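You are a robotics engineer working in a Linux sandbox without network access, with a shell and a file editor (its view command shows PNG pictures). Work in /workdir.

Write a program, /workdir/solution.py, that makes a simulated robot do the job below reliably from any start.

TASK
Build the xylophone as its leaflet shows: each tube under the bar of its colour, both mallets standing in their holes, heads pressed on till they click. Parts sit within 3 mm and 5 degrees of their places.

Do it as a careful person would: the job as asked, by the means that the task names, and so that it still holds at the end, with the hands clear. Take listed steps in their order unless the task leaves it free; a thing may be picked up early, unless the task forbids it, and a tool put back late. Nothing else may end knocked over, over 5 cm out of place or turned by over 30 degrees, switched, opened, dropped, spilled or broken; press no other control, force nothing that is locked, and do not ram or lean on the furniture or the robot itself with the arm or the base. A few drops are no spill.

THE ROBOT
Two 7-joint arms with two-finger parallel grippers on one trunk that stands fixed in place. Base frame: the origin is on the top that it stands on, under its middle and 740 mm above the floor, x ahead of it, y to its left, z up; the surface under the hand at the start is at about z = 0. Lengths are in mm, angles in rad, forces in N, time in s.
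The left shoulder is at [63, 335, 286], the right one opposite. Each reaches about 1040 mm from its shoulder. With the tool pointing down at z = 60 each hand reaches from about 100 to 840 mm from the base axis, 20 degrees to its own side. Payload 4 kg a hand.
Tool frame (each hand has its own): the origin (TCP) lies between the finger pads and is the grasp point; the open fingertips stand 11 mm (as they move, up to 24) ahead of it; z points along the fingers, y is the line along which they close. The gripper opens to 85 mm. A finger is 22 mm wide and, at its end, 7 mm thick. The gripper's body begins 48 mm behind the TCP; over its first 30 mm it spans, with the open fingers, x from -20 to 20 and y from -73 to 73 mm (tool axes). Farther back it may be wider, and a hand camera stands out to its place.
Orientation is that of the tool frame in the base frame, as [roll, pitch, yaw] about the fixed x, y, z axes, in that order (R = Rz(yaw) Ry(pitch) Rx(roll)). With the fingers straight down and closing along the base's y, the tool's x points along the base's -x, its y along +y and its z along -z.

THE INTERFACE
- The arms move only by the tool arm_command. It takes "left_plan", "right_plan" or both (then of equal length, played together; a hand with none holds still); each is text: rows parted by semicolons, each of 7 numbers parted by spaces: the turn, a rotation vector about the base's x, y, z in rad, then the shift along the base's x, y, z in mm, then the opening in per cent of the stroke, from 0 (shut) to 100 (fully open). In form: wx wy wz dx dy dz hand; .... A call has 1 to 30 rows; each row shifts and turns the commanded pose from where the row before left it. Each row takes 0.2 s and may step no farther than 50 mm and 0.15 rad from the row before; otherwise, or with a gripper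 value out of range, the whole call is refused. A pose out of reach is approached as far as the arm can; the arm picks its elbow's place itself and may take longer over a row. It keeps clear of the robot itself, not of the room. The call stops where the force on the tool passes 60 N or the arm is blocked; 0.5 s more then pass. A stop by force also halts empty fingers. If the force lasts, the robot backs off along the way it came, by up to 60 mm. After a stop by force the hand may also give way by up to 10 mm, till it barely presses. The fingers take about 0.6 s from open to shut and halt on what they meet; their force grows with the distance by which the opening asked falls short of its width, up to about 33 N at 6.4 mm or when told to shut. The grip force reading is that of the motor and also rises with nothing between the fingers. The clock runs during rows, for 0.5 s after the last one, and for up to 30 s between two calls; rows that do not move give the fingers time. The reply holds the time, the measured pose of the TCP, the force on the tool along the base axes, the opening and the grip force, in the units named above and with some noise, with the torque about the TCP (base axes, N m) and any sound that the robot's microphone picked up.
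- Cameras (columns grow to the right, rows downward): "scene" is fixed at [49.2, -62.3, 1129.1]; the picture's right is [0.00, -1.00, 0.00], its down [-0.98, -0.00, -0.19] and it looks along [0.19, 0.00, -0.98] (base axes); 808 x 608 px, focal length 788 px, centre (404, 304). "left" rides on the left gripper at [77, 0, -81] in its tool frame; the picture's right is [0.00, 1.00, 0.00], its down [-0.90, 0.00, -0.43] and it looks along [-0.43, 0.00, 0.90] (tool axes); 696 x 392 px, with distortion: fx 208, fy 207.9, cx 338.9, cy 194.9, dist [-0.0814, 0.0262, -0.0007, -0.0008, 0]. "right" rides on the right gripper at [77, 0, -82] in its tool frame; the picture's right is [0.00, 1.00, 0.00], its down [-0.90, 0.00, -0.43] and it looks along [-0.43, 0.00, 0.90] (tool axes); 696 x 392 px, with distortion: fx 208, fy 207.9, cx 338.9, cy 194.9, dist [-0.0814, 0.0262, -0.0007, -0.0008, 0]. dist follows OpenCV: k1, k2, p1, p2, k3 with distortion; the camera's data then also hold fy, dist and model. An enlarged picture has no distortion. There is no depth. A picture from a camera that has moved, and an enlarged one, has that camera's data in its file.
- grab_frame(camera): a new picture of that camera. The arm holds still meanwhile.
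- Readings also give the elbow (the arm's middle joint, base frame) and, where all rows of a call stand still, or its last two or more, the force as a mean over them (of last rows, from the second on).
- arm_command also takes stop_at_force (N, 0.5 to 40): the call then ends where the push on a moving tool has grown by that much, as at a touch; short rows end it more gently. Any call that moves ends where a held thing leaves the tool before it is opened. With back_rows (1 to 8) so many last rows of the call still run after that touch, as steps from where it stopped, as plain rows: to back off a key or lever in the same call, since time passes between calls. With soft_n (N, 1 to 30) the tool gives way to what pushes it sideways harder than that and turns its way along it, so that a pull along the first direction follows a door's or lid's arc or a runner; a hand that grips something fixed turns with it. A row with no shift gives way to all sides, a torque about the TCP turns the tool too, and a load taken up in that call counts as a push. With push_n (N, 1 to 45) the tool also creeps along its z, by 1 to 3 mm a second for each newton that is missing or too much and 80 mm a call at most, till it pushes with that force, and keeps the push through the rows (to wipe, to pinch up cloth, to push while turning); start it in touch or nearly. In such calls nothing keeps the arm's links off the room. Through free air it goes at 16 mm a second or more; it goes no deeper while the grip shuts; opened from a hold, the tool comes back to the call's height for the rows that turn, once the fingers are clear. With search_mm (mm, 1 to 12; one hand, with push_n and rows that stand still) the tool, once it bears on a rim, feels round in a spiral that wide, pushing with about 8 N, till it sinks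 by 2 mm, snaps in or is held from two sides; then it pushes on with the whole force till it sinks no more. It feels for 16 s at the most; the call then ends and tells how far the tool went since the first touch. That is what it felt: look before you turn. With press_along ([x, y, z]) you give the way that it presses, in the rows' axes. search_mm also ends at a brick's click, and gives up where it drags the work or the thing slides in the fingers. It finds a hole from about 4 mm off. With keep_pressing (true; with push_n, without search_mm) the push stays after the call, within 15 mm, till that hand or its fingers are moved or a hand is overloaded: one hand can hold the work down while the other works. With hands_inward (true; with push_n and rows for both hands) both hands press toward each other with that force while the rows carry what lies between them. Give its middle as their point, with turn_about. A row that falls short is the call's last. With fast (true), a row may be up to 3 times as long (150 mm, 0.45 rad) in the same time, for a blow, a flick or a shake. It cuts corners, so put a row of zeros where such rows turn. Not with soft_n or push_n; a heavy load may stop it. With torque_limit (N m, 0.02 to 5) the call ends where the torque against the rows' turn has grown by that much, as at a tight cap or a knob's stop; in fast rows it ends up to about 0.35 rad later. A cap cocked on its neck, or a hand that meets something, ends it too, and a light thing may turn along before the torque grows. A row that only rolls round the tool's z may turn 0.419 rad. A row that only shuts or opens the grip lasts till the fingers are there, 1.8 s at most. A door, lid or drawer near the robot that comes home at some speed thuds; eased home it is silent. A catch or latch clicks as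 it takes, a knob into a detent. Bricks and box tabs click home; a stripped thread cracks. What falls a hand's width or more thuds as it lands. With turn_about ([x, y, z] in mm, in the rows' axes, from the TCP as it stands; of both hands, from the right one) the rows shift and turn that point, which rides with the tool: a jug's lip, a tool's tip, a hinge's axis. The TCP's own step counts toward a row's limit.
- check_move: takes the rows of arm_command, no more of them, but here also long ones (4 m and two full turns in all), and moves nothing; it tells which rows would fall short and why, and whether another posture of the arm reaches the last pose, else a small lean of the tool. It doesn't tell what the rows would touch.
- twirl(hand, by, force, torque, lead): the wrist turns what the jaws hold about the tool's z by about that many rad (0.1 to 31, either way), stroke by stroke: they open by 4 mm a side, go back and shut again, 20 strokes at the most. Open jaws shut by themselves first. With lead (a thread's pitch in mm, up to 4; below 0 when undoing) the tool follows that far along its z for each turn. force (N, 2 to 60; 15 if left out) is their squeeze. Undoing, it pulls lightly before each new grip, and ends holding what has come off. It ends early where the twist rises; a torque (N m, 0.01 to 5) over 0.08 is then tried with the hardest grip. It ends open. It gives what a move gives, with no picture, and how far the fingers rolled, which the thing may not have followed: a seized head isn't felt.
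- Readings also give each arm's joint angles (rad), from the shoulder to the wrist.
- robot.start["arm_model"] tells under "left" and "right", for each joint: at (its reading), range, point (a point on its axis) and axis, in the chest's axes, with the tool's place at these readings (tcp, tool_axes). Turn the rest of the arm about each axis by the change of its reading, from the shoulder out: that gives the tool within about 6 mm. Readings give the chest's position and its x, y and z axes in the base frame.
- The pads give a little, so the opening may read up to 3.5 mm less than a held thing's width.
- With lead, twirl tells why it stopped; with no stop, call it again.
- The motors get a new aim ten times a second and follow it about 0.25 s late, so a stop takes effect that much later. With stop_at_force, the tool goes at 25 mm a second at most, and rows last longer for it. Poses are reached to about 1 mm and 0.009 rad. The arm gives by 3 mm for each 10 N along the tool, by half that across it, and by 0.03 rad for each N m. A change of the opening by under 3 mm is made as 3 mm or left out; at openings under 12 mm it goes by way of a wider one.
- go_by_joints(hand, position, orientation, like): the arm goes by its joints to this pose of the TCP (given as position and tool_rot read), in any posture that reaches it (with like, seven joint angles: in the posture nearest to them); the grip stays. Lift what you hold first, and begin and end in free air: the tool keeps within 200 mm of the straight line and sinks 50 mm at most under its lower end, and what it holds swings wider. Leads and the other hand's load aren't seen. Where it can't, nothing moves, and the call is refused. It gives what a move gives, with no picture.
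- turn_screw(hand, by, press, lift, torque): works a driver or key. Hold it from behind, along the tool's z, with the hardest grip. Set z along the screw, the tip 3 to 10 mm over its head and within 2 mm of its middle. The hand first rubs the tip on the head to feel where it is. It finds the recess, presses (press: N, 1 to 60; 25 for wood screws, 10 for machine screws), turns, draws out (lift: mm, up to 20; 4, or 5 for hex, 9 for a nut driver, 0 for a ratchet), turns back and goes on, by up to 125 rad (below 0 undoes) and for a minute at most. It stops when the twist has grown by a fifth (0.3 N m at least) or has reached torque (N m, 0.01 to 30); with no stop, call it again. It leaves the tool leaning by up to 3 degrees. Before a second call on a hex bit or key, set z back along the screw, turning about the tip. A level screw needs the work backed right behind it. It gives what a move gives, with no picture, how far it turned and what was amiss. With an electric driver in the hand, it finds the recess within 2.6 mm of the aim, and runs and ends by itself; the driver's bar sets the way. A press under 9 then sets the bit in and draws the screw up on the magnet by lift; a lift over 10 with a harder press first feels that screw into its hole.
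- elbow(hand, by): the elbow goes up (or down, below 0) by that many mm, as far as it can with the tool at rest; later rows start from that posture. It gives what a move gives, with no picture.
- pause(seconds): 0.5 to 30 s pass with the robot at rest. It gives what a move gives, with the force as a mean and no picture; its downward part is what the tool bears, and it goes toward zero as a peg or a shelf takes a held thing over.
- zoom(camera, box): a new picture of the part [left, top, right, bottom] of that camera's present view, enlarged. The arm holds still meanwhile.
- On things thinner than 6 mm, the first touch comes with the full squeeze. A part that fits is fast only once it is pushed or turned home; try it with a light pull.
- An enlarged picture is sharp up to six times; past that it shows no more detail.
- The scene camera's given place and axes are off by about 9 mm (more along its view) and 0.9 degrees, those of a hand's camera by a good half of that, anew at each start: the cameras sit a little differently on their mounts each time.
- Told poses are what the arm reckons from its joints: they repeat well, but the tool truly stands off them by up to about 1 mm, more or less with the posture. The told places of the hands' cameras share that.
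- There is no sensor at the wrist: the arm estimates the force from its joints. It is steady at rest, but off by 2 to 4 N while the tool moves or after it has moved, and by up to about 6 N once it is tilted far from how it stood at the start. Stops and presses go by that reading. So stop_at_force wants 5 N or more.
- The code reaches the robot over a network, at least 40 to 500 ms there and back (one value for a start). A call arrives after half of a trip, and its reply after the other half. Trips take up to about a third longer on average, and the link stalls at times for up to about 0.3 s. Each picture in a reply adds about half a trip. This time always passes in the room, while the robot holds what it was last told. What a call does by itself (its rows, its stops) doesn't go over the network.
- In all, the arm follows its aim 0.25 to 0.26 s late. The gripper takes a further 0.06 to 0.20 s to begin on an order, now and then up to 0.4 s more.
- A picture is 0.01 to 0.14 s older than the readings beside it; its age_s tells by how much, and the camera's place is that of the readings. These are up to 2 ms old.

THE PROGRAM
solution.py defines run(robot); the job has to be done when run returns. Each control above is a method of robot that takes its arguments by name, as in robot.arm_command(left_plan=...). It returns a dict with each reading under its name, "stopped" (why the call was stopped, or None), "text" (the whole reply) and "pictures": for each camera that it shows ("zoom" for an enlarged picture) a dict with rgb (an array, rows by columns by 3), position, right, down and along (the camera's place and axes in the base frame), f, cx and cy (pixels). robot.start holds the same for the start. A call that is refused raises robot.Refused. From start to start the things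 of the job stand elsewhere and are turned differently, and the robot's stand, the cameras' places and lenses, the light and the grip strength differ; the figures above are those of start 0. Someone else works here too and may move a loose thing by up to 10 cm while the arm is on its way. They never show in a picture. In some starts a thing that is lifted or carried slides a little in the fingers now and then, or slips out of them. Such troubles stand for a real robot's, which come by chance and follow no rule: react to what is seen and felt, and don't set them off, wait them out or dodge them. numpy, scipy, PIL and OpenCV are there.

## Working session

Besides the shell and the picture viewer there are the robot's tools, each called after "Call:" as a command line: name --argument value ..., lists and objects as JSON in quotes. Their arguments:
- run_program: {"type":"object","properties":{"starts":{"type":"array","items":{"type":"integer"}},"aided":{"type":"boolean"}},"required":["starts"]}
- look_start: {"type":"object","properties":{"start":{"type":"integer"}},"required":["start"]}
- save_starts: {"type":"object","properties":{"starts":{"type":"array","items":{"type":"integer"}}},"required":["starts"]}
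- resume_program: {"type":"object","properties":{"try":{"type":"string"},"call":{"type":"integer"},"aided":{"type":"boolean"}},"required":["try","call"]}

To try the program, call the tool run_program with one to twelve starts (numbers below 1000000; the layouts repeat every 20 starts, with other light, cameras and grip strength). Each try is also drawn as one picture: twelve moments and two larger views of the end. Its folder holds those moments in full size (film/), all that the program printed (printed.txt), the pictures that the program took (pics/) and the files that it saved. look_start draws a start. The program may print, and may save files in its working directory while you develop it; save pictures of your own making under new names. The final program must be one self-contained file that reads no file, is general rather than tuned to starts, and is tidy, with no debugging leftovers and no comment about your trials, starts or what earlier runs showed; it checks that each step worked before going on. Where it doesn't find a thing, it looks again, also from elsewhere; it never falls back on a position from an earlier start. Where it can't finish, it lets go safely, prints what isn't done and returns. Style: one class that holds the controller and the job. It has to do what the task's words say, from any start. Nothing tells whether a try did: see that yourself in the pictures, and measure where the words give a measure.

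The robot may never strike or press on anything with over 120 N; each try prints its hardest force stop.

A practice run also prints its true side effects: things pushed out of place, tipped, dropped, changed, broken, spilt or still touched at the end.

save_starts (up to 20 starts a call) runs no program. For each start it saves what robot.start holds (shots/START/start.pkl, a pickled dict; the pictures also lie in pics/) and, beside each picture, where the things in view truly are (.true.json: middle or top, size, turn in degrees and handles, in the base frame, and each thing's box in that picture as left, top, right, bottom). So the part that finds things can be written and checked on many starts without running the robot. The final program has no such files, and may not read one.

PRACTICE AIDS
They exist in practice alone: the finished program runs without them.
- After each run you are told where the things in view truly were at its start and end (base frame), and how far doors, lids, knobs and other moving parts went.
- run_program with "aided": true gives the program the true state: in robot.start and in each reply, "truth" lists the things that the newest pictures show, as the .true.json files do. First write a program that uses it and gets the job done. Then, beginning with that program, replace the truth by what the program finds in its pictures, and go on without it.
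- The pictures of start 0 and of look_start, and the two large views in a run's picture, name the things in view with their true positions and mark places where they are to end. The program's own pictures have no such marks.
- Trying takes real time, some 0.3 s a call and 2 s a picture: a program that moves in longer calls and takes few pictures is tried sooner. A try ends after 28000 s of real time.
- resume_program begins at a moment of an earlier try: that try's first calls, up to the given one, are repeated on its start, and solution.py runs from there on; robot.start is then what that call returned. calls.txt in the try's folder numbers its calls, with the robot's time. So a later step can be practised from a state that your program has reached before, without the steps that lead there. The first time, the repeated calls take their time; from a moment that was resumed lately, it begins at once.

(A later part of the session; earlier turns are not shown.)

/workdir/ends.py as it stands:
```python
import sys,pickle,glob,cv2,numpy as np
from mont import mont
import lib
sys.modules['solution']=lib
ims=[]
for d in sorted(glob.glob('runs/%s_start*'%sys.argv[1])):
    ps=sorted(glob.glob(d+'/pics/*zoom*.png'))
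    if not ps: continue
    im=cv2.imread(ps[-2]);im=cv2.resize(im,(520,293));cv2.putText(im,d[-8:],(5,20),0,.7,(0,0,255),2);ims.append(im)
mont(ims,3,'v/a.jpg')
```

View /workdir/v/a.jpg

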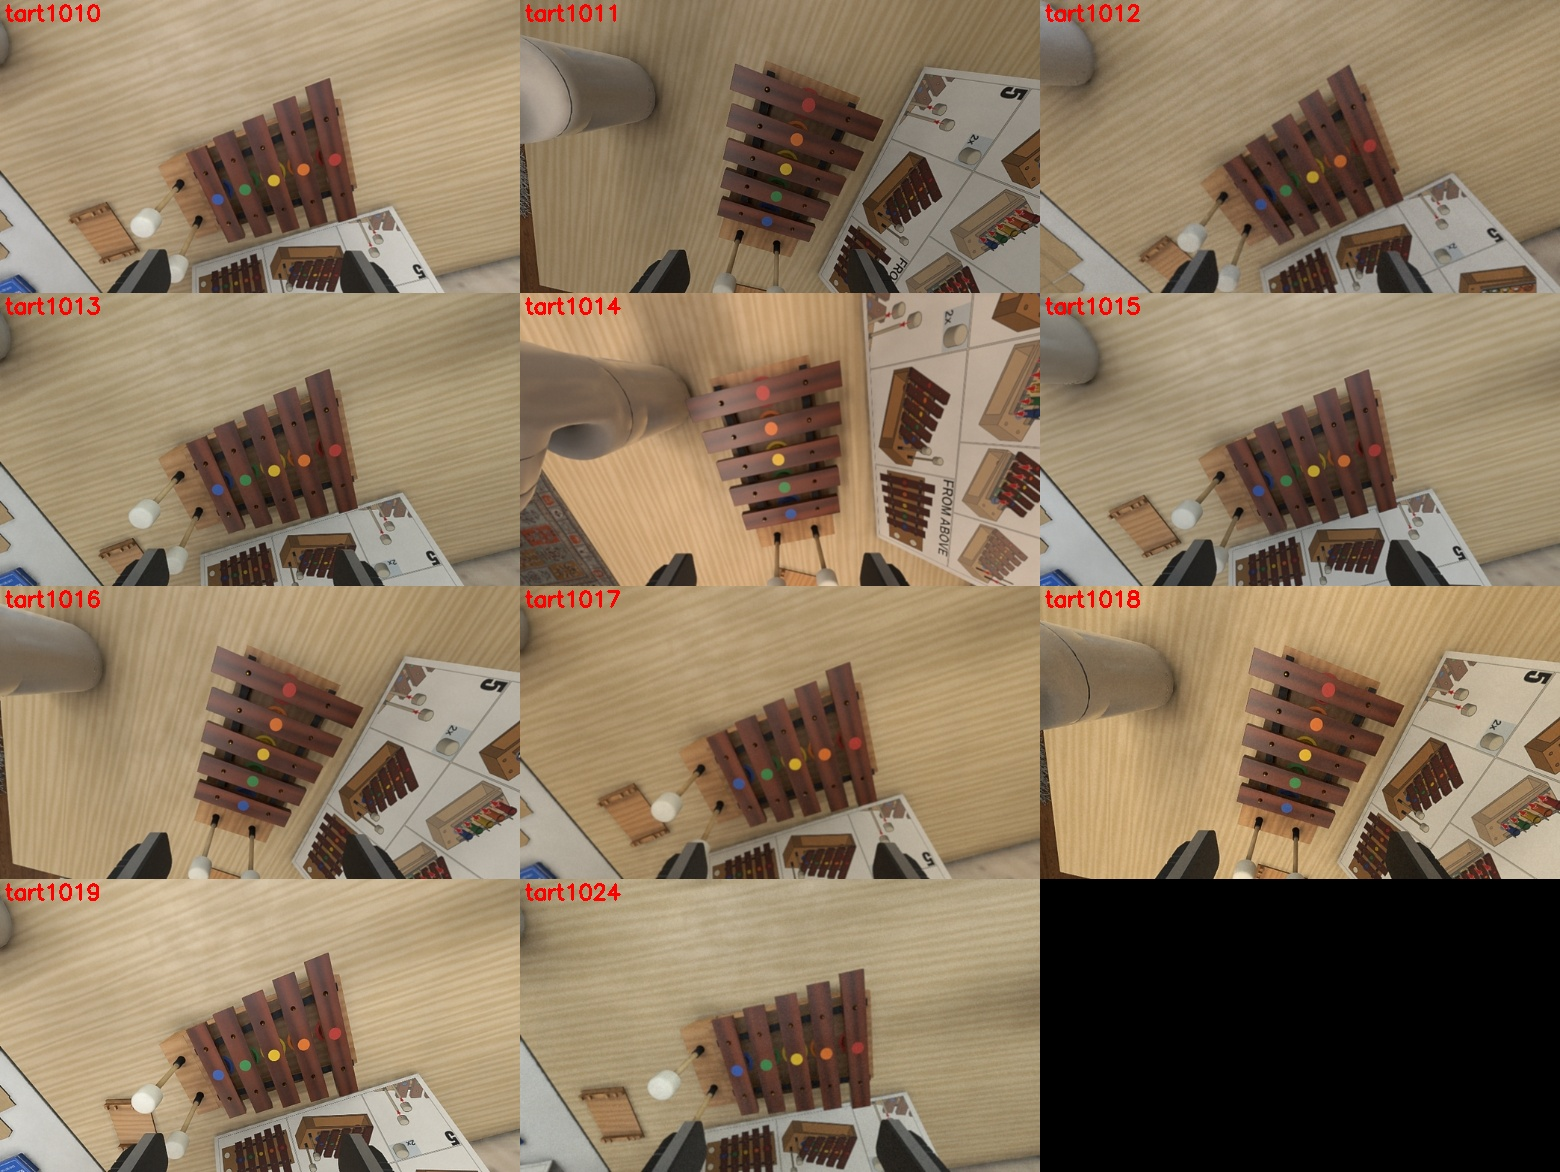

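View /workdir/runs/037_start1014/film.png

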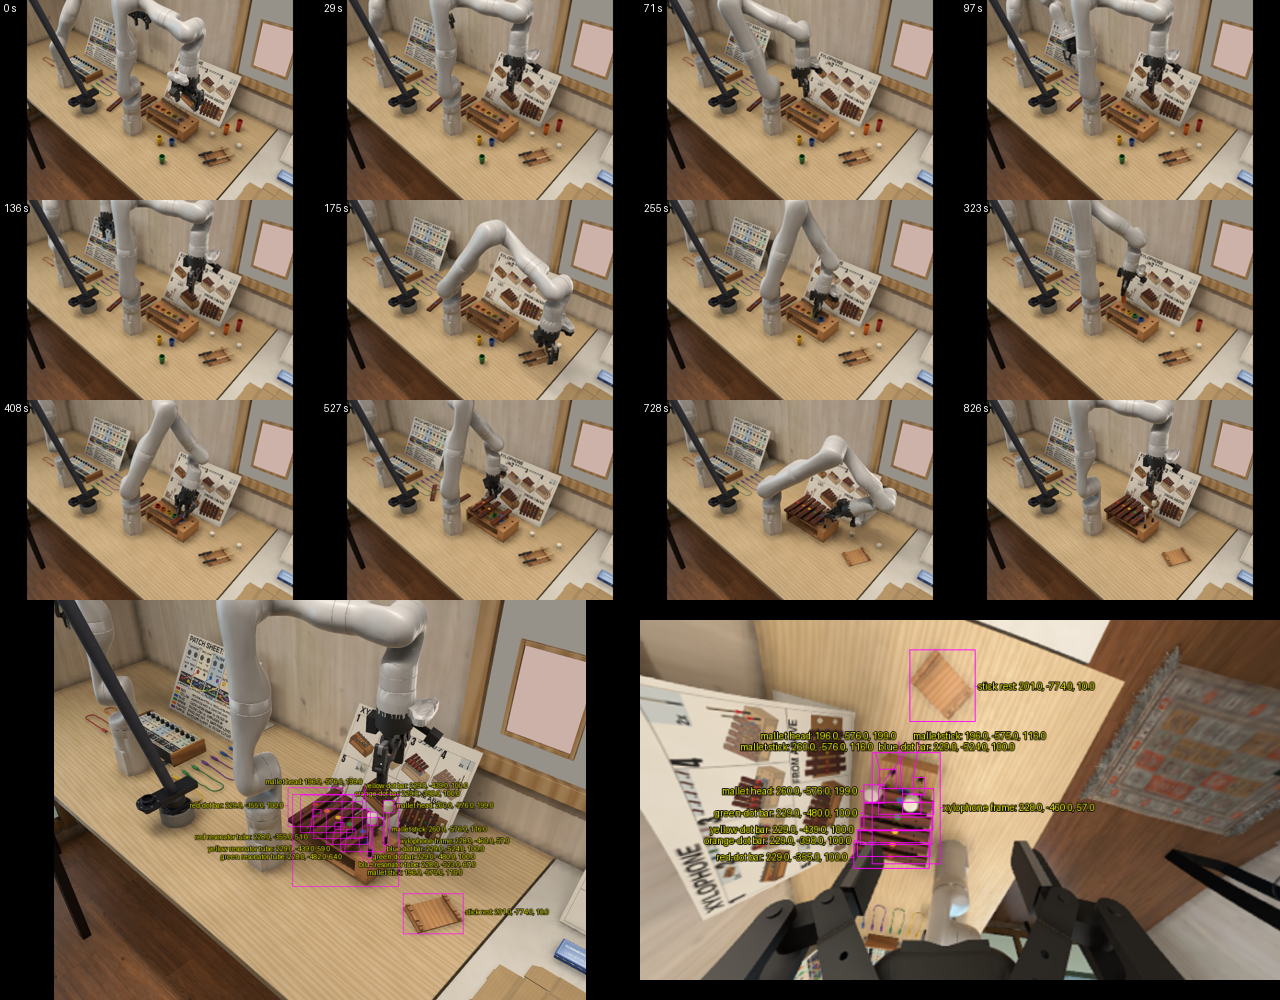

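Call:
run_program --starts '[1020,1021,1022,1023,1025,1026,1027,1028,1029,1044]'

```text
start 1020: the program ran to its end; ended at 670 s after 443 calls; force stops 0; side effects: none; picture: runs/038_start1020/film.png
truly, at the start (base frame, mm): red resonator tube middle [317.0, -357.0, 37.0], turned -146.0 degrees; red-dot bar middle [351.0, 202.0, 6.0], turned -90.0 degrees; orange resonator tube middle [182.0, -164.0, 33.0], turned 13.0 degrees; orange-dot bar middle [404.0, 72.0, 6.0], turned -80.0 degrees; yellow resonator tube middle [277.0, -203.0, 29.0], turned 1.0 degrees; yellow-dot bar middle [501.0, 320.0, 6.0], turned -74.0 degrees; green resonator tube middle [205.0, -76.0, 24.0], turned -167.0 degrees; green-dot bar middle [342.0, 150.0, 6.0], turned -95.0 degrees; blue resonator tube middle [480.0, -178.0, 21.0], turned 116.0 degrees; blue-dot bar middle [398.0, 249.0, 6.0], turned -89.0 degrees; mallet stick middle [371.0, -416.0, 19.0], turned -93.0 degrees; mallet stick middle [368.0, -464.0, 19.0], turned -94.0 degrees; mallet head middle [412.0, -296.0, 12.0], turned -75.0 degrees; mallet head middle [488.0, -481.0, 12.0], turned -35.0 degrees; xylophone frame middle [378.0, -110.0, 57.0], turned -90.0 degrees; xylophone leaflet middle [615.0, -120.0, 133.0], turned -91.0 degrees
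truly, at the end (base frame, mm): red resonator tube middle [379.0, -6.0, 51.0], turned 74.0 degrees; red-dot bar middle [379.0, -5.0, 100.0], turned -90.0 degrees; orange resonator tube middle [378.0, -47.0, 55.0], turned -32.0 degrees; orange-dot bar middle [379.0, -46.0, 100.0], turned -90.0 degrees; yellow resonator tube middle [379.0, -89.0, 59.0], turned -45.0 degrees; yellow-dot bar middle [378.0, -89.0, 100.0], turned -89.0 degrees; green resonator tube middle [378.0, -131.0, 64.0], turned -153.0 degrees; green-dot bar middle [379.0, -131.0, 100.0], turned -90.0 degrees; blue resonator tube middle [378.0, -173.0, 67.0], turned 85.0 degrees; blue-dot bar middle [379.0, -173.0, 100.0], turned -90.0 degrees; mallet stick middle [347.0, -225.0, 116.0], turned 176.0 degrees; mallet stick middle [410.0, -225.0, 116.0], turned 90.0 degrees; mallet head middle [410.0, -225.0, 199.0], turned -29.0 degrees; mallet head middle [347.0, -225.0, 199.0], turned 25.0 degrees; brown pizza-style box right front ear middle [127.0, -701.0, 2.0], turned to -0.0 degrees (shut 90.0, open 0.0); brown pizza-style box inner wall middle [245.0, -641.0, 2.0], turned to -0.0 degrees (shut 90.0, open 0.0)
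truly, parts that move: brown pizza-style box right front ear turns from 90 (shut) to 0 (open) degrees: -0 at the start, -0 to -0 on the way, -0 at the end; brown pizza-style box inner wall turns from 90 (shut) to 0 (open) degrees: -0 at the start, -0 to -0 on the way, -0 at the end; brown pizza-style box left front ear turns from 90 (shut) to 0 (open) degrees: -0 at the start, -0 to -0 on the way, -0 at the end; brown pizza-style box wall top turns from 90 (shut) to 0 (open) degrees: -0 at the start, -0 to -0 on the way, -0 at the end
Setback: there is no room to set the blue bar down.
Setback: the blue bar slipped out.
The xylophone is built.

start 1021: the program ran to its end; ended at 806 s after 438 calls; force stops 0; side effects: none; picture: runs/038_start1021/film.png
truly, at the start (base frame, mm): red resonator tube middle [463.0, -208.0, 37.0], turned -100.0 degrees; red-dot bar middle [214.0, 34.0, 6.0], turned 0.0 degrees; orange resonator tube middle [207.0, -371.0, 33.0], turned -45.0 degrees; orange-dot bar middle [392.0, 172.0, 6.0], turned -87.0 degrees; yellow resonator tube middle [495.0, -140.0, 29.0], turned -11.0 degrees; yellow-dot bar middle [403.0, 396.0, 6.0], turned -68.0 degrees; green resonator tube middle [364.0, -233.0, 24.0], turned -124.0 degrees; green-dot bar middle [384.0, 228.0, 6.0], turned -90.0 degrees; blue resonator tube middle [188.0, -255.0, 21.0], turned -62.0 degrees; blue-dot bar middle [425.0, 297.0, 6.0], turned -70.0 degrees; mallet stick middle [429.0, -338.0, 19.0], turned -121.0 degrees; mallet stick middle [404.0, -380.0, 19.0], turned -121.0 degrees; mallet head middle [486.0, -78.0, 12.0], turned -133.0 degrees; mallet head middle [301.0, -184.0, 12.0], turned -170.0 degrees; xylophone frame middle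 [378.0, -10.0, 57.0], turned -90.0 degrees; xylophone leaflet middle [627.0, 4.0, 133.0], turned -89.0 degrees
truly, at the end (base frame, mm): red resonator tube middle [378.0, 95.0, 51.0], turned -100.0 degrees; red-dot bar middle [379.0, 95.0, 100.0], turned 89.0 degrees; orange resonator tube middle [378.0, 54.0, 55.0], turned -87.0 degrees; orange-dot bar middle [378.0, 53.0, 100.0], turned -90.0 degrees; yellow resonator tube middle [379.0, 11.0, 59.0], turned -24.0 degrees; yellow-dot bar middle [379.0, 11.0, 100.0], turned -90.0 degrees; green resonator tube middle [378.0, -31.0, 64.0], turned -124.0 degrees; green-dot bar middle [379.0, -31.0, 100.0], turned -90.0 degrees; blue resonator tube middle [379.0, -73.0, 67.0], turned -74.0 degrees; blue-dot bar middle [378.0, -74.0, 100.0], turned -90.0 degrees; mallet stick middle [347.0, -125.0, 116.0], turned -179.0 degrees; mallet stick middle [411.0, -125.0, 116.0], turned 65.0 degrees; mallet head middle [346.0, -125.0, 199.0], turned 93.0 degrees; mallet head middle [411.0, -125.0, 199.0], turned -34.0 degrees; yellow plug middle [223.0, 624.0, 6.0], turned 148.0 degrees; brown pizza-style box right front ear middle [127.0, -601.0, 2.0], turned to -0.0 degrees (shut 90.0, open 0.0)
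truly, parts that move: brown pizza-style box right front ear turns from 90 (shut) to 0 (open) degrees: -0 at the start, -0 to -0 on the way, -0 at the end; brown pizza-style box right side turns from 90 (shut) to 0 (open) degrees: 0 at the start, 0 to 0 on the way, 0 at the end; brown pizza-style box left front ear turns from 90 (shut) to 0 (open) degrees: -0 at the start, -0 to -0 on the way, -0 at the end; brown pizza-style box front wall turns from 90 (shut) to 0 (open) degrees: -0 at the start, -0 to -0 on the way, -0 at the end; brown pizza-style box wall top turns from 90 (shut) to 0 (open) degrees: -0 at the start, -0 to -0 on the way, -0 at the end; brown pizza-style box inner wall turns from 90 (shut) to 0 (open) degrees: -0 at the start, -0 to -0 on the way, -0 at the end
Setback: the yellow tube is not where it was.
The xylophone is built.

start 1022: the program ran to its end; ended at 622 s after 420 calls; force stops 0; side effects: none; picture: runs/038_start1022/film.png
truly, at the start (base frame, mm): red resonator tube middle [211.0, -265.0, 37.0], turned -58.0 degrees; red-dot bar middle [337.0, 284.0, 6.0], turned -81.0 degrees; orange resonator tube middle [240.0, -34.0, 33.0], turned 11.0 degrees; orange-dot bar middle [151.0, 26.0, 6.0], turned 156.0 degrees; yellow resonator tube middle [318.0, -236.0, 29.0], turned 141.0 degrees; yellow-dot bar middle [439.0, 428.0, 6.0], turned -99.0 degrees; green resonator tube middle [422.0, -221.0, 24.0], turned 175.0 degrees; green-dot bar middle [381.0, 205.0, 6.0], turned 96.0 degrees; blue resonator tube middle [477.0, 109.0, 21.0], turned -98.0 degrees; blue-dot bar middle [540.0, 280.0, 6.0], turned 100.0 degrees; mallet stick middle [346.0, -334.0, 19.0], turned -58.0 degrees; mallet stick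 middle [371.0, -376.0, 19.0], turned -59.0 degrees; mallet head middle [213.0, -112.0, 12.0], turned -29.0 degrees; mallet head middle [277.0, 101.0, 12.0], turned 4.0 degrees; stick rest middle [359.0, -355.0, 10.0], turned -58.0 degrees; xylophone frame middle [378.0, -10.0, 57.0], turned -90.0 degrees
truly, at the end (base frame, mm): red resonator tube middle [378.0, 95.0, 51.0], turned 2.0 degrees; red-dot bar middle [378.0, 94.0, 100.0], turned -90.0 degrees; orange resonator tube middle [377.0, 53.0, 55.0], turned 14.0 degrees; orange-dot bar middle [378.0, 53.0, 100.0], turned -90.0 degrees; yellow resonator tube middle [378.0, 11.0, 59.0], turned 78.0 degrees; yellow-dot bar middle [379.0, 11.0, 100.0], turned -90.0 degrees; green resonator tube middle [378.0, -30.0, 64.0], turned 172.0 degrees; green-dot bar middle [379.0, -32.0, 100.0], turned 90.0 degrees; blue resonator tube middle [378.0, -73.0, 67.0], turned -130.0 degrees; blue-dot bar middle [379.0, -73.0, 100.0], turned 90.0 degrees; mallet stick middle [411.0, -125.0, 116.0], turned 87.0 degrees; mallet stick middle [346.0, -125.0, 116.0], turned 152.0 degrees; mallet head middle [346.0, -125.0, 199.0], turned -135.0 degrees; mallet head middle [411.0, -125.0, 199.0], turned -71.0 degrees; brown pizza-style box right front ear middle [127.0, -601.0, 2.0], turned to -0.0 degrees (shut 90.0, open 0.0); yellow plug middle [223.0, 624.0, 6.0], turned 148.0 degrees
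truly, parts that move: brown pizza-style box right front ear turns from 90 (shut) to 0 (open) degrees: -0 at the start, -0 to -0 on the way, -0 at the end; brown pizza-style box right side turns from 90 (shut) to 0 (open) degrees: 0 at the start, 0 to 0 on the way, 0 at the end; brown pizza-style box left front ear turns from 90 (shut) to 0 (open) degrees: -0 at the start, -0 to -0 on the way, -0 at the end; brown pizza-style box front wall turns from 90 (shut) to 0 (open) degrees: -0 at the start, -0 to -0 on the way, -0 at the end; brown pizza-style box wall top turns from 90 (shut) to 0 (open) degrees: -0 at the start, -0 to -0 on the way, -0 at the end; brown pizza-style box inner wall turns from 90 (shut) to 0 (open) degrees: -0 at the start, -0 to -0 on the way, -0 at the end
The xylophone is built.

start 1023: the program ran to its end; ended at 784 s after 519 calls; force stops 0; side effects: none; picture: runs/038_start1023/film.png
truly, at the start (base frame, mm): red resonator tube middle [149.0, -619.0, 37.0], turned -51.0 degrees; red-dot bar middle [305.0, -104.0, 6.0], turned -94.0 degrees; orange resonator tube middle [219.0, -479.0, 33.0], turned -8.0 degrees; orange-dot bar middle [262.0, -227.0, 6.0], turned -99.0 degrees; yellow resonator tube middle [297.0, -644.0, 29.0], turned -96.0 degrees; yellow-dot bar middle [370.0, 31.0, 6.0], turned 86.0 degrees; green resonator tube middle [198.0, -298.0, 24.0], turned -127.0 degrees; green-dot bar middle [348.0, -167.0, 6.0], turned -91.0 degrees; blue resonator tube middle [247.0, -645.0, 21.0], turned 78.0 degrees; blue-dot bar middle [362.0, -39.0, 6.0], turned -84.0 degrees; mallet stick middle [463.0, -754.0, 19.0], turned -106.0 degrees; mallet stick middle [450.0, -801.0, 19.0], turned -106.0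 degrees; mallet head middle [350.0, -742.0, 12.0], turned 97.0 degrees; mallet head middle [213.0, -593.0, 12.0], turned -57.0 degrees; brown pizza-style box inner wall middle [195.0, -941.0, 2.0], turned to -0.0 degrees (shut 90.0, open 0.0); brown pizza-style box wall top middle [195.0, -970.0, 2.0], turned to -0.0 degrees (shut 90.0, open 0.0)
truly, at the end (base frame, mm): red resonator tube middle [327.0, -305.0, 51.0], turned 75.0 degrees; red-dot bar middle [329.0, -305.0, 100.0], turned -90.0 degrees; orange resonator tube middle [328.0, -346.0, 55.0], turned -50.0 degrees; orange-dot bar middle [328.0, -347.0, 100.0], turned -90.0 degrees; yellow resonator tube middle [329.0, -389.0, 59.0], turned -108.0 degrees; yellow-dot bar middle [329.0, -389.0, 100.0], turned 90.0 degrees; green resonator tube middle [329.0, -431.0, 64.0], turned -106.0 degrees; green-dot bar middle [329.0, -431.0, 100.0], turned -90.0 degrees; blue resonator tube middle [328.0, -473.0, 67.0], turned 75.0 degrees; blue-dot bar middle [329.0, -472.0, 100.0], turned -90.0 degrees; mallet stick middle [361.0, -524.0, 116.0], turned 20.0 degrees; mallet stick middle [297.0, -525.0, 116.0], turned -11.0 degrees; mallet head middle [297.0, -525.0, 199.0], turned 106.0 degrees; mallet head middle [360.0, -524.0, 199.0], turned -28.0 degrees
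truly, parts that move: brown pizza-style box inner wall turns from 90 (shut) to 0 (open) degrees: -0 at the start, -0 to -0 on the way, -0 at the end; brown pizza-style box wall top turns from 90 (shut) to 0 (open) degrees: -0 at the start, -0 to -0 on the way, -0 at the end; brown pizza-style box left front ear turns from 90 (shut) to 0 (open) degrees: -0 at the start, -0 to -0 on the way, -0 at the end
Setback: the yellow bar slipped out.
Setback: the first stick does not sit.
Setback: the second stick does not sit.
The xylophone is built.

start 1025: the program ran to its end; ended at 626 s after 413 calls; force stops 0; side effects: none; picture: runs/038_start1025/film.png
truly, at the start (base frame, mm): red resonator tube middle [370.0, -429.0, 37.0], turned 104.0 degrees; red-dot bar middle [365.0, 277.0, 6.0], turned -96.0 degrees; orange resonator tube middle [488.0, -29.0, 33.0], turned 65.0 degrees; orange-dot bar middle [221.0, -55.0, 6.0], turned -163.0 degrees; yellow resonator tube middle [552.0, -192.0, 29.0], turned 12.0 degrees; yellow-dot bar middle [429.0, 406.0, 6.0], turned -83.0 degrees; green resonator tube middle [139.0, -172.0, 24.0], turned -146.0 degrees; green-dot bar middle [310.0, 204.0, 6.0], turned -100.0 degrees; blue resonator tube middle [418.0, -230.0, 21.0], turned -104.0 degrees; blue-dot bar middle [417.0, 338.0, 6.0], turned -96.0 degrees; mallet stick middle [408.0, -326.0, 19.0], turned -90.0 degrees; mallet stick middle [408.0, -374.0, 19.0], turned -90.0 degrees; mallet head middle [356.0, -218.0, 12.0], turned 37.0 degrees; mallet head middle [254.0, -195.0, 12.0], turned -9.0 degrees; xylophone leaflet middle [625.0, 60.0, 133.0], turned -90.0 degrees; xylophone frame middle [378.0, -10.0, 57.0], turned -90.0 degrees
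truly, at the end (base frame, mm): red resonator tube middle [378.0, 95.0, 51.0], turned 179.0 degrees; red-dot bar middle [379.0, 95.0, 100.0], turned -90.0 degrees; orange resonator tube middle [378.0, 53.0, 55.0], turned 97.0 degrees; orange-dot bar middle [378.0, 52.0, 100.0], turned -90.0 degrees; yellow resonator tube middle [378.0, 10.0, 59.0], turned 75.0 degrees; yellow-dot bar middle [378.0, 10.0, 100.0], turned -90.0 degrees; green resonator tube middle [378.0, -31.0, 64.0], turned 97.0 degrees; green-dot bar middle [378.0, -31.0, 100.0], turned -91.0 degrees; blue resonator tube middle [377.0, -73.0, 67.0], turned -74.0 degrees; blue-dot bar middle [379.0, -73.0, 100.0], turned -90.0 degrees; mallet stick middle [411.0, -125.0, 116.0], turned -169.0 degrees; mallet stick middle [347.0, -124.0, 116.0], turned 153.0 degrees; mallet head middle [411.0, -125.0, 199.0], turned 52.0 degrees; mallet head middle [347.0, -124.0, 199.0], turned -53.0 degrees; yellow plug middle [223.0, 624.0, 6.0], turned 148.0 degrees; brown pizza-style box right front ear middle [127.0, -601.0, 2.0], turned to -0.0 degrees (shut 90.0, open 0.0)
truly, parts that move: brown pizza-style box right front ear turns from 90 (shut) to 0 (open) degrees: -0 at the start, -0 to -0 on the way, -0 at the end; brown pizza-style box right side turns from 90 (shut) to 0 (open) degrees: 0 at the start, 0 to 0 on the way, 0 at the end; brown pizza-style box left front ear turns from 90 (shut) to 0 (open) degrees: -0 at the start, -0 to -0 on the way, -0 at the end; brown pizza-style box front wall turns from 90 (shut) to 0 (open) degrees: -0 at the start, -0 to -0 on the way, -0 at the end; brown pizza-style box wall top turns from 90 (shut) to 0 (open) degrees: -0 at the start, -0 to -0 on the way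, -0 at the end; brown pizza-style box inner wall turns from 90 (shut) to 0 (open) degrees: -0 at the start, -0 to -0 on the way, -0 at the end
The xylophone is built.

start 1026: the program ran to its end; ended at 632 s after 407 calls; force stops 0; side effects: none; picture: runs/038_start1026/film.png
truly, at the start (base frame, mm): red resonator tube middle [372.0, -349.0, 37.0], turned 121.0 degrees; red-dot bar middle [410.0, 192.0, 6.0], turned -92.0 degrees; orange resonator tube middle [406.0, -296.0, 33.0], turned 98.0 degrees; orange-dot bar middle [411.0, 83.0, 6.0], turned -89.0 degrees; yellow resonator tube middle [272.0, -74.0, 29.0], turned 38.0 degrees; yellow-dot bar middle [406.0, 304.0, 6.0], turned -87.0 degrees; green resonator tube middle [207.0, -166.0, 24.0], turned 46.0 degrees; green-dot bar middle [367.0, 137.0, 6.0], turned -86.0 degrees; blue resonator tube middle [487.0, 5.0, 21.0], turned -142.0 degrees; blue-dot bar middle [379.0, 249.0, 6.0], turned -85.0 degrees; mallet stick middle [433.0, -431.0, 19.0], turned -83.0 degrees; mallet stick middle [439.0, -479.0, 19.0], turned -83.0 degrees; mallet head middle [538.0, -366.0, 12.0], turned 46.0 degrees; mallet head middle [324.0, -508.0, 12.0], turned -94.0 degrees; stick rest middle [436.0, -455.0, 10.0], turned -83.0 degrees; xylophone leaflet middle [632.0, -110.0, 133.0], turned -90.0 degrees
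truly, at the end (base frame, mm): red resonator tube middle [378.0, -5.0, 51.0], turned -179.0 degrees; red-dot bar middle [379.0, -6.0, 100.0], turned -90.0 degrees; orange resonator tube middle [378.0, -47.0, 55.0], turned 131.0 degrees; orange-dot bar middle [379.0, -47.0, 100.0], turned -91.0 degrees; yellow resonator tube middle [378.0, -89.0, 59.0], turned -68.0 degrees; yellow-dot bar middle [378.0, -89.0, 100.0], turned -91.0 degrees; green resonator tube middle [378.0, -131.0, 64.0], turned 62.0 degrees; green-dot bar middle [379.0, -131.0, 100.0], turned -90.0 degrees; blue resonator tube middle [378.0, -173.0, 67.0], turned -159.0 degrees; blue-dot bar middle [379.0, -173.0, 100.0], turned -89.0 degrees; mallet stick middle [346.0, -224.0, 116.0], turned 177.0 degrees; mallet stick middle [410.0, -225.0, 116.0], turned 134.0 degrees; mallet head middle [410.0, -225.0, 199.0], turned 0.0 degrees; mallet head middle [346.0, -224.0, 199.0], turned -48.0 degrees; brown pizza-style box right front ear middle [127.0, -701.0, 2.0], turned to -0.0 degrees (shut 90.0, open 0.0); brown pizza-style box inner wall middle [245.0, -641.0, 2.0], turned to -0.0 degrees (shut 90.0, open 0.0)
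truly, parts that move: brown pizza-style box right front ear turns from 90 (shut) to 0 (open) degrees: -0 at the start, -0 to -0 on the way, -0 at the end; brown pizza-style box inner wall turns from 90 (shut) to 0 (open) degrees: -0 at the start, -0 to -0 on the way, -0 at the end; brown pizza-style box left front ear turns from 90 (shut) to 0 (open) degrees: -0 at the start, -0 to -0 on the way, -0 at the end; brown pizza-style box wall top turns from 90 (shut) to 0 (open) degrees: -0 at the start, -0 to -0 on the way, -0 at the end
The xylophone is built.

start 1027: the program ran to its end; ended at 895 s after 443 calls; force stops 0; side effects: none; picture: runs/038_start1027/film.png
truly, at the start (base frame, mm): red resonator tube middle [376.0, -258.0, 37.0], turned -170.0 degrees; red-dot bar middle [438.0, 239.0, 6.0], turned -90.0 degrees; orange resonator tube middle [193.0, -420.0, 33.0], turned -157.0 degrees; orange-dot bar middle [151.0, -65.0, 6.0], turned 127.0 degrees; yellow resonator tube middle [142.0, -205.0, 29.0], turned 12.0 degrees; yellow-dot bar middle [450.0, 364.0, 6.0], turned -92.0 degrees; green resonator tube middle [300.0, -272.0, 24.0], turned 161.0 degrees; green-dot bar middle [258.0, 127.0, 6.0], turned -73.0 degrees; blue resonator tube middle [576.0, -337.0, 21.0], turned 102.0 degrees; blue-dot bar middle [237.0, 261.0, 6.0], turned -90.0 degrees; mallet stick middle [339.0, -373.0, 19.0], turned -76.0 degrees; mallet stick middle [350.0, -420.0, 19.0], turned -77.0 degrees; mallet head middle [212.0, -192.0, 12.0], turned 59.0 degrees; mallet head middle [221.0, -291.0, 12.0], turned -43.0 degrees; xylophone leaflet middle [535.0, -77.0, 133.0], turned -84.0 degrees; stick rest middle [344.0, -396.0, 10.0],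 turned -76.0 degrees
truly, at the end (base frame, mm): red resonator tube middle [329.0, 46.0, 51.0], turned -127.0 degrees; red-dot bar middle [329.0, 44.0, 100.0], turned -90.0 degrees; orange resonator tube middle [328.0, 3.0, 55.0], turned -40.0 degrees; orange-dot bar middle [329.0, 3.0, 100.0], turned -90.0 degrees; yellow resonator tube middle [328.0, -39.0, 59.0], turned 2.0 degrees; yellow-dot bar middle [329.0, -39.0, 100.0], turned -90.0 degrees; green resonator tube middle [328.0, -81.0, 64.0], turned 99.0 degrees; green-dot bar middle [328.0, -81.0, 100.0], turned -90.0 degrees; blue resonator tube middle [328.0, -123.0, 67.0], turned -170.0 degrees; blue-dot bar middle [329.0, -123.0, 100.0], turned -90.0 degrees; mallet stick middle [296.0, -174.0, 116.0], turned 176.0 degrees; mallet stick middle [360.0, -174.0, 116.0], turned 139.0 degrees; mallet head middle [296.0, -174.0, 199.0], turned 128.0 degrees; mallet head middle [360.0, -174.0, 199.0], turned -13.0 degrees; brown pizza-style box front wall middle [195.0, -650.0, 2.0], turned to -0.0 degrees (shut 90.0, open 0.0); brown pizza-style box wall top middle [195.0, -620.0, 2.0], turned to -0.0 degrees (shut 90.0, open 0.0)
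truly, parts that move: brown pizza-style box front wall turns from 90 (shut) to 0 (open) degrees: -0 at the start, -0 to -0 on the way, -0 at the end; brown pizza-style box wall top turns from 90 (shut) to 0 (open) degrees: -0 at the start, -0 to -0 on the way, -0 at the end; brown pizza-style box left front ear turns from 90 (shut) to 0 (open) degrees: -0 at the start, -0 to -0 on the way, -0 at the end; brown pizza-style box inner wall turns from 90 (shut) to 0 (open) degrees: -0 at the start, -0 to -0 on the way, -0 at the end
Setback: the second head is not where it was.
The xylophone is built.

start 1028: the program ran to its end; ended at 655 s after 412 calls; force stops 0; side effects: none; picture: runs/038_start1028/film.png
truly, at the start (base frame, mm): red resonator tube middle [200.0, -675.0, 37.0], turned -89.0 degrees; red-dot bar middle [384.0, -7.0, 6.0], turned -88.0 degrees; orange resonator tube middle [392.0, -512.0, 33.0], turned 80.0 degrees; orange-dot bar middle [219.0, -128.0, 6.0], turned 98.0 degrees; yellow resonator tube middle [267.0, -499.0, 29.0], turned -160.0 degrees; yellow-dot bar middle [357.0, 128.0, 6.0], turned -87.0 degrees; green resonator tube middle [173.0, -266.0, 24.0], turned -142.0 degrees; green-dot bar middle [353.0, -60.0, 6.0], turned -87.0 degrees; blue resonator tube middle [318.0, -715.0, 21.0], turned 59.0 degrees; blue-dot bar middle [349.0, 61.0, 6.0], turned -89.0 degrees; mallet stick middle [357.0, -602.0, 19.0], turned -79.0 degrees; mallet stick middle [366.0, -650.0, 19.0], turned -80.0 degrees; mallet head middle [448.0, -708.0, 12.0], turned -100.0 degrees; mallet head middle [230.0, -599.0, 12.0], turned 44.0 degrees; brown pizza-style box inner wall middle [195.0, -841.0, 2.0], turned to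 -0.0 degrees (shut 90.0, open 0.0); stick rest middle [361.0, -626.0, 10.0], turned -80.0 degrees
truly, at the end (base frame, mm): red resonator tube middle [328.0, -205.0, 51.0], turned 29.0 degrees; red-dot bar middle [328.0, -205.0, 100.0], turned -90.0 degrees; orange resonator tube middle [328.0, -247.0, 55.0], turned 169.0 degrees; orange-dot bar middle [329.0, -248.0, 100.0], turned 90.0 degrees; yellow resonator tube middle [328.0, -289.0, 59.0], turned -174.0 degrees; yellow-dot bar middle [327.0, -289.0, 100.0], turned -90.0 degrees; green resonator tube middle [329.0, -331.0, 64.0], turned -169.0 degrees; green-dot bar middle [328.0, -331.0, 100.0], turned -90.0 degrees; blue resonator tube middle [328.0, -373.0, 67.0], turned 105.0 degrees; blue-dot bar middle [329.0, -373.0, 100.0], turned -89.0 degrees; mallet stick middle [360.0, -425.0, 116.0], turned 56.0 degrees; mallet stick middle [296.0, -424.0, 116.0], turned 4.0 degrees; mallet head middle [360.0, -425.0, 199.0], turned -100.0 degrees; mallet head middle [296.0, -424.0, 199.0], turned 58.0 degrees; brown pizza-style box inner wall middle [195.0, -841.0, 2.0], turned to -0.0 degrees (shut 90.0, open 0.0); stick rest middle [361.0, -626.0, 10.0], turned -80.0 degrees
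truly, parts that move: brown pizza-style box inner wall turns from 90 (shut) to 0 (open) degrees: -0 at the start, -0 to -0 on the way, -0 at the end; brown pizza-style box left front ear turns from 90 (shut) to 0 (open) degrees: -0 at the start, -0 to -0 on the way, -0 at the end
Setback: the yellow bar is not where it was.
The xylophone is built.

start 1029: the program ran to its end; ended at 716 s after 448 calls; force stops 0; side effects: none; picture: runs/038_start1029/film.png
truly, at the start (base frame, mm): red resonator tube middle [603.0, -375.0, 37.0], turned -6.0 degrees; red-dot bar middle [298.0, 192.0, 6.0], turned -84.0 degrees; orange resonator tube middle [164.0, -371.0, 33.0], turned 152.0 degrees; orange-dot bar middle [159.0, -22.0, 6.0], turned 1.0 degrees; yellow resonator tube middle [421.0, -333.0, 29.0], turned -3.0 degrees; yellow-dot bar middle [486.0, 319.0, 6.0], turned -93.0 degrees; green resonator tube middle [241.0, -73.0, 24.0], turned 29.0 degrees; green-dot bar middle [375.0, 85.0, 6.0], turned -110.0 degrees; blue resonator tube middle [267.0, -313.0, 21.0], turned -92.0 degrees; blue-dot bar middle [394.0, 265.0, 6.0], turned -86.0 degrees; mallet stick middle [428.0, -429.0, 19.0], turned -76.0 degrees; mallet stick middle [440.0, -477.0, 19.0], turned -76.0 degrees; mallet head middle [168.0, -245.0, 12.0], turned 31.0 degrees; mallet head middle [331.0, -333.0, 12.0], turned 117.0 degrees; xylophone leaflet middle [615.0, -112.0, 133.0], turned -91.0 degrees; xylophone frame middle [378.0, -110.0, 57.0], turned -90.0 degrees
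truly, at the end (base frame, mm): red resonator tube middle [378.0, -5.0, 51.0], turned 131.0 degrees; red-dot bar middle [379.0, -6.0, 100.0], turned -90.0 degrees; orange resonator tube middle [378.0, -47.0, 55.0], turned -87.0 degrees; orange-dot bar middle [378.0, -47.0, 100.0], turned 90.0 degrees; yellow resonator tube middle [378.0, -90.0, 59.0], turned 55.0 degrees; yellow-dot bar middle [379.0, -88.0, 100.0], turned -90.0 degrees; green resonator tube middle [378.0, -131.0, 64.0], turned 28.0 degrees; green-dot bar middle [378.0, -131.0, 100.0], turned -90.0 degrees; blue resonator tube middle [378.0, -173.0, 67.0], turned 57.0 degrees; blue-dot bar middle [377.0, -173.0, 100.0], turned 90.0 degrees; mallet stick middle [411.0, -224.0, 116.0], turned 160.0 degrees; mallet stick middle [346.0, -224.0, 116.0], turned 175.0 degrees; mallet head middle [411.0, -225.0, 199.0], turned -90.0 degrees; mallet head middle [346.0, -224.0, 199.0], turned 131.0 degrees; brown pizza-style box right front ear middle [127.0, -701.0, 2.0], turned to -0.0 degrees (shut 90.0, open 0.0); brown pizza-style box inner wall middle [245.0, -641.0, 2.0], turned to -0.0 degrees (shut 90.0, open 0.0)
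truly, parts that move: brown pizza-style box right front ear turns from 90 (shut) to 0 (open) degrees: -0 at the start, -0 to -0 on the way, -0 at the end; brown pizza-style box inner wall turns from 90 (shut) to 0 (open) degrees: -0 at the start, -0 to -0 on the way, -0 at the end; brown pizza-style box left front ear turns from 90 (shut) to 0 (open) degrees: -0 at the start, -0 to -0 on the way, -0 at the end
The xylophone is built.

start 1044: the program ran to its end; ended at 746 s after 474 calls; force stops 0; side effects: none; picture: runs/038_start1044/film.png
truly, at the start (base frame, mm): red resonator tube middle [432.0, -223.0, 37.0], turned 6.0 degrees; red-dot bar middle [357.0, 345.0, 6.0], turned -93.0 degrees; orange resonator tube middle [358.0, -235.0, 33.0], turned 99.0 degrees; orange-dot bar middle [82.0, 120.0, 6.0], turned 112.0 degrees; yellow resonator tube middle [223.0, 101.0, 29.0], turned 71.0 degrees; yellow-dot bar middle [478.0, 469.0, 6.0], turned -84.0 degrees; green resonator tube middle [368.0, -154.0, 24.0], turned -15.0 degrees; green-dot bar middle [255.0, 239.0, 6.0], turned 116.0 degrees; blue resonator tube middle [129.0, 20.0, 21.0], turned -148.0 degrees; blue-dot bar middle [267.0, 432.0, 6.0], turned -64.0 degrees; mallet stick middle [411.0, -297.0, 19.0], turned -96.0 degrees; mallet stick middle [406.0, -345.0, 19.0], turned -96.0 degrees; mallet head middle [186.0, -115.0, 12.0], turned -112.0 degrees; mallet head middle [236.0, -147.0, 12.0], turned -107.0 degrees; xylophone leaflet middle [570.0, 52.0, 133.0], turned -89.0 degrees; xylophone frame middle [328.0, 40.0, 57.0], turned -90.0 degrees
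truly, at the end (base frame, mm): red resonator tube middle [328.0, 145.0, 51.0], turned 7.0 degrees; red-dot bar middle [328.0, 145.0, 100.0], turned -90.0 degrees; orange resonator tube middle [328.0, 103.0, 55.0], turned 100.0 degrees; orange-dot bar middle [328.0, 102.0, 100.0], turned 90.0 degrees; yellow resonator tube middle [328.0, 61.0, 59.0], turned 29.0 degrees; yellow-dot bar middle [329.0, 61.0, 100.0], turned -90.0 degrees; green resonator tube middle [328.0, 19.0, 64.0], turned -15.0 degrees; green-dot bar middle [329.0, 18.0, 100.0], turned 90.0 degrees; blue resonator tube middle [328.0, -23.0, 67.0], turned -106.0 degrees; blue-dot bar middle [329.0, -23.0, 100.0], turned -90.0 degrees; mallet stick middle [296.0, -75.0, 116.0], turned 40.0 degrees; mallet stick middle [360.0, -75.0, 116.0], turned 30.0 degrees; mallet head middle [360.0, -74.0, 199.0], turned -143.0 degrees; mallet head middle [296.0, -75.0, 199.0], turned -169.0 degrees; yellow plug middle [173.0, 674.0, 6.0], turned 148.0 degrees; brown pizza-style box middle [195.0, -653.0, 2.0], turned -180.0 degrees
truly, parts that move: brown pizza-style box right side turns from 90 (shut) to 0 (open) degrees: 0 at the start, 0 to 0 on the way, 0 at the end; brown pizza-style box left side turns from 90 (shut) to 0 (open) degrees: 0 at the start, 0 to 0 on the way, 0 at the end; brown pizza-style box front wall turns from 90 (shut) to 0 (open) degrees: -0 at the start, -0 to -0 on the way, -0 at the end; brown pizza-style box left front ear turns from 90 (shut) to 0 (open) degrees: -0 at the start, -0 to -0 on the way, -0 at the end
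Setback: the red bar slipped out.
The xylophone is built.
```

```bash
cd /workdir && python ends.py 038; cp v/a.jpg v/ends38.jpg; ls runs/038_start1023/pics | tail -60 | tr '\n' ' '; grep -n "def sits" -A34 src/f_job.py
```

```text
437_zoom.json 437_zoom.png 443_zoom.json 443_zoom.png 446_zoom.json 446_zoom.png 450_zoom.json 450_zoom.png 453_zoom.json 453_zoom.png 455_zoom.json 455_zoom.png 457_zoom.json 457_zoom.png 467_zoom.json 467_zoom.png 469_zoom.json 469_zoom.png 474_zoom.json 474_zoom.png 481_zoom.json 481_zoom.png 486_zoom.json 486_zoom.png 489_zoom.json 489_zoom.png 494_zoom.json 494_zoom.png 497_zoom.json 497_zoom.png 499_zoom.json 499_zoom.png 501_zoom.json 501_zoom.png 506_zoom.json 506_zoom.png 508_zoom.json 508_zoom.png 520_zoom.json 520_zoom.png 524_zoom.json 524_zoom.png 526_zoom.json 526_zoom.png 528_zoom.json 528_zoom.png 533_zoom.json 533_zoom.png 535_zoom.json 535_zoom.png 540_zoom.json 540_zoom.png 555_zoom.json 555_zoom.png 559_zoom.json 559_zoom.png 562_zoom.json 562_zoom.png 566_zoom.json 566_zoom.png 480:    def sits(self, part, views):
481-        """Whether pictures show a part in its seat; it then counts as seated."""
482-        seat, heights = self.seat(part), self.heights(without=part, wall=False)
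483-        reach, needed = (8, 0.4) if part.base else (4, 0.55)
484-        spread = (0.02, 0.02, 0.005, 0.4, 0.4, 4)
485-        placed = fit(views, part.model, seat, spread, reach, heights, self.pivot(part))
486-        score, share = support(views, part.model, placed, heights)
487-        if score > needed and share > 0.2:
488-            part.seated = abs(placed[2, 3] - seat[2, 3]) < 3.5
489-            if part.seated or len(views) > 1:
490-                part.pose = seat if part.seated and not part.base else placed
491-        return part.seated
492-
493-    def review(self):
494-        """Look over the bars and the heads; one that is not seen in its seat counts as lost."""
495-        views = self.look_at(self.frame[:3, 3] + PIN_TOP * UP)
496-        for part in self.bars + self.heads:
497-            known, part.seated = part.pose, False
498-            if not any(self.sits(part, [view]) for view in views):
499-                part.pose, part.last_seen = None, middle_of(part.model, known)
500-        self.reviewed = not self.due()
501-
502-    # ------------------------------------------------------------ planning
503-
504-    def due(self):
505-        """The parts of the leaflet's first unfinished step that are not yet seated."""
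506-        waiting = ([part for part in step if not part.seated] for step in self.steps)
507-        return next(filter(None, waiting), [])
508-
509-    def spare_places(self, part):
510-        """Poses in which a part can be set down clear of the others, the nearest first."""
511-        model, near, floor = part.model, middle_of(part.model, part.pose), 0
512-        spots = [self.frame[:3, 3] + (x, side * y, 0)
513-                 for x in (-130, -30, 70) for y in range(230, 480, 60) for side in (-1, 1)]
514-        if model.kind == "stick":
```

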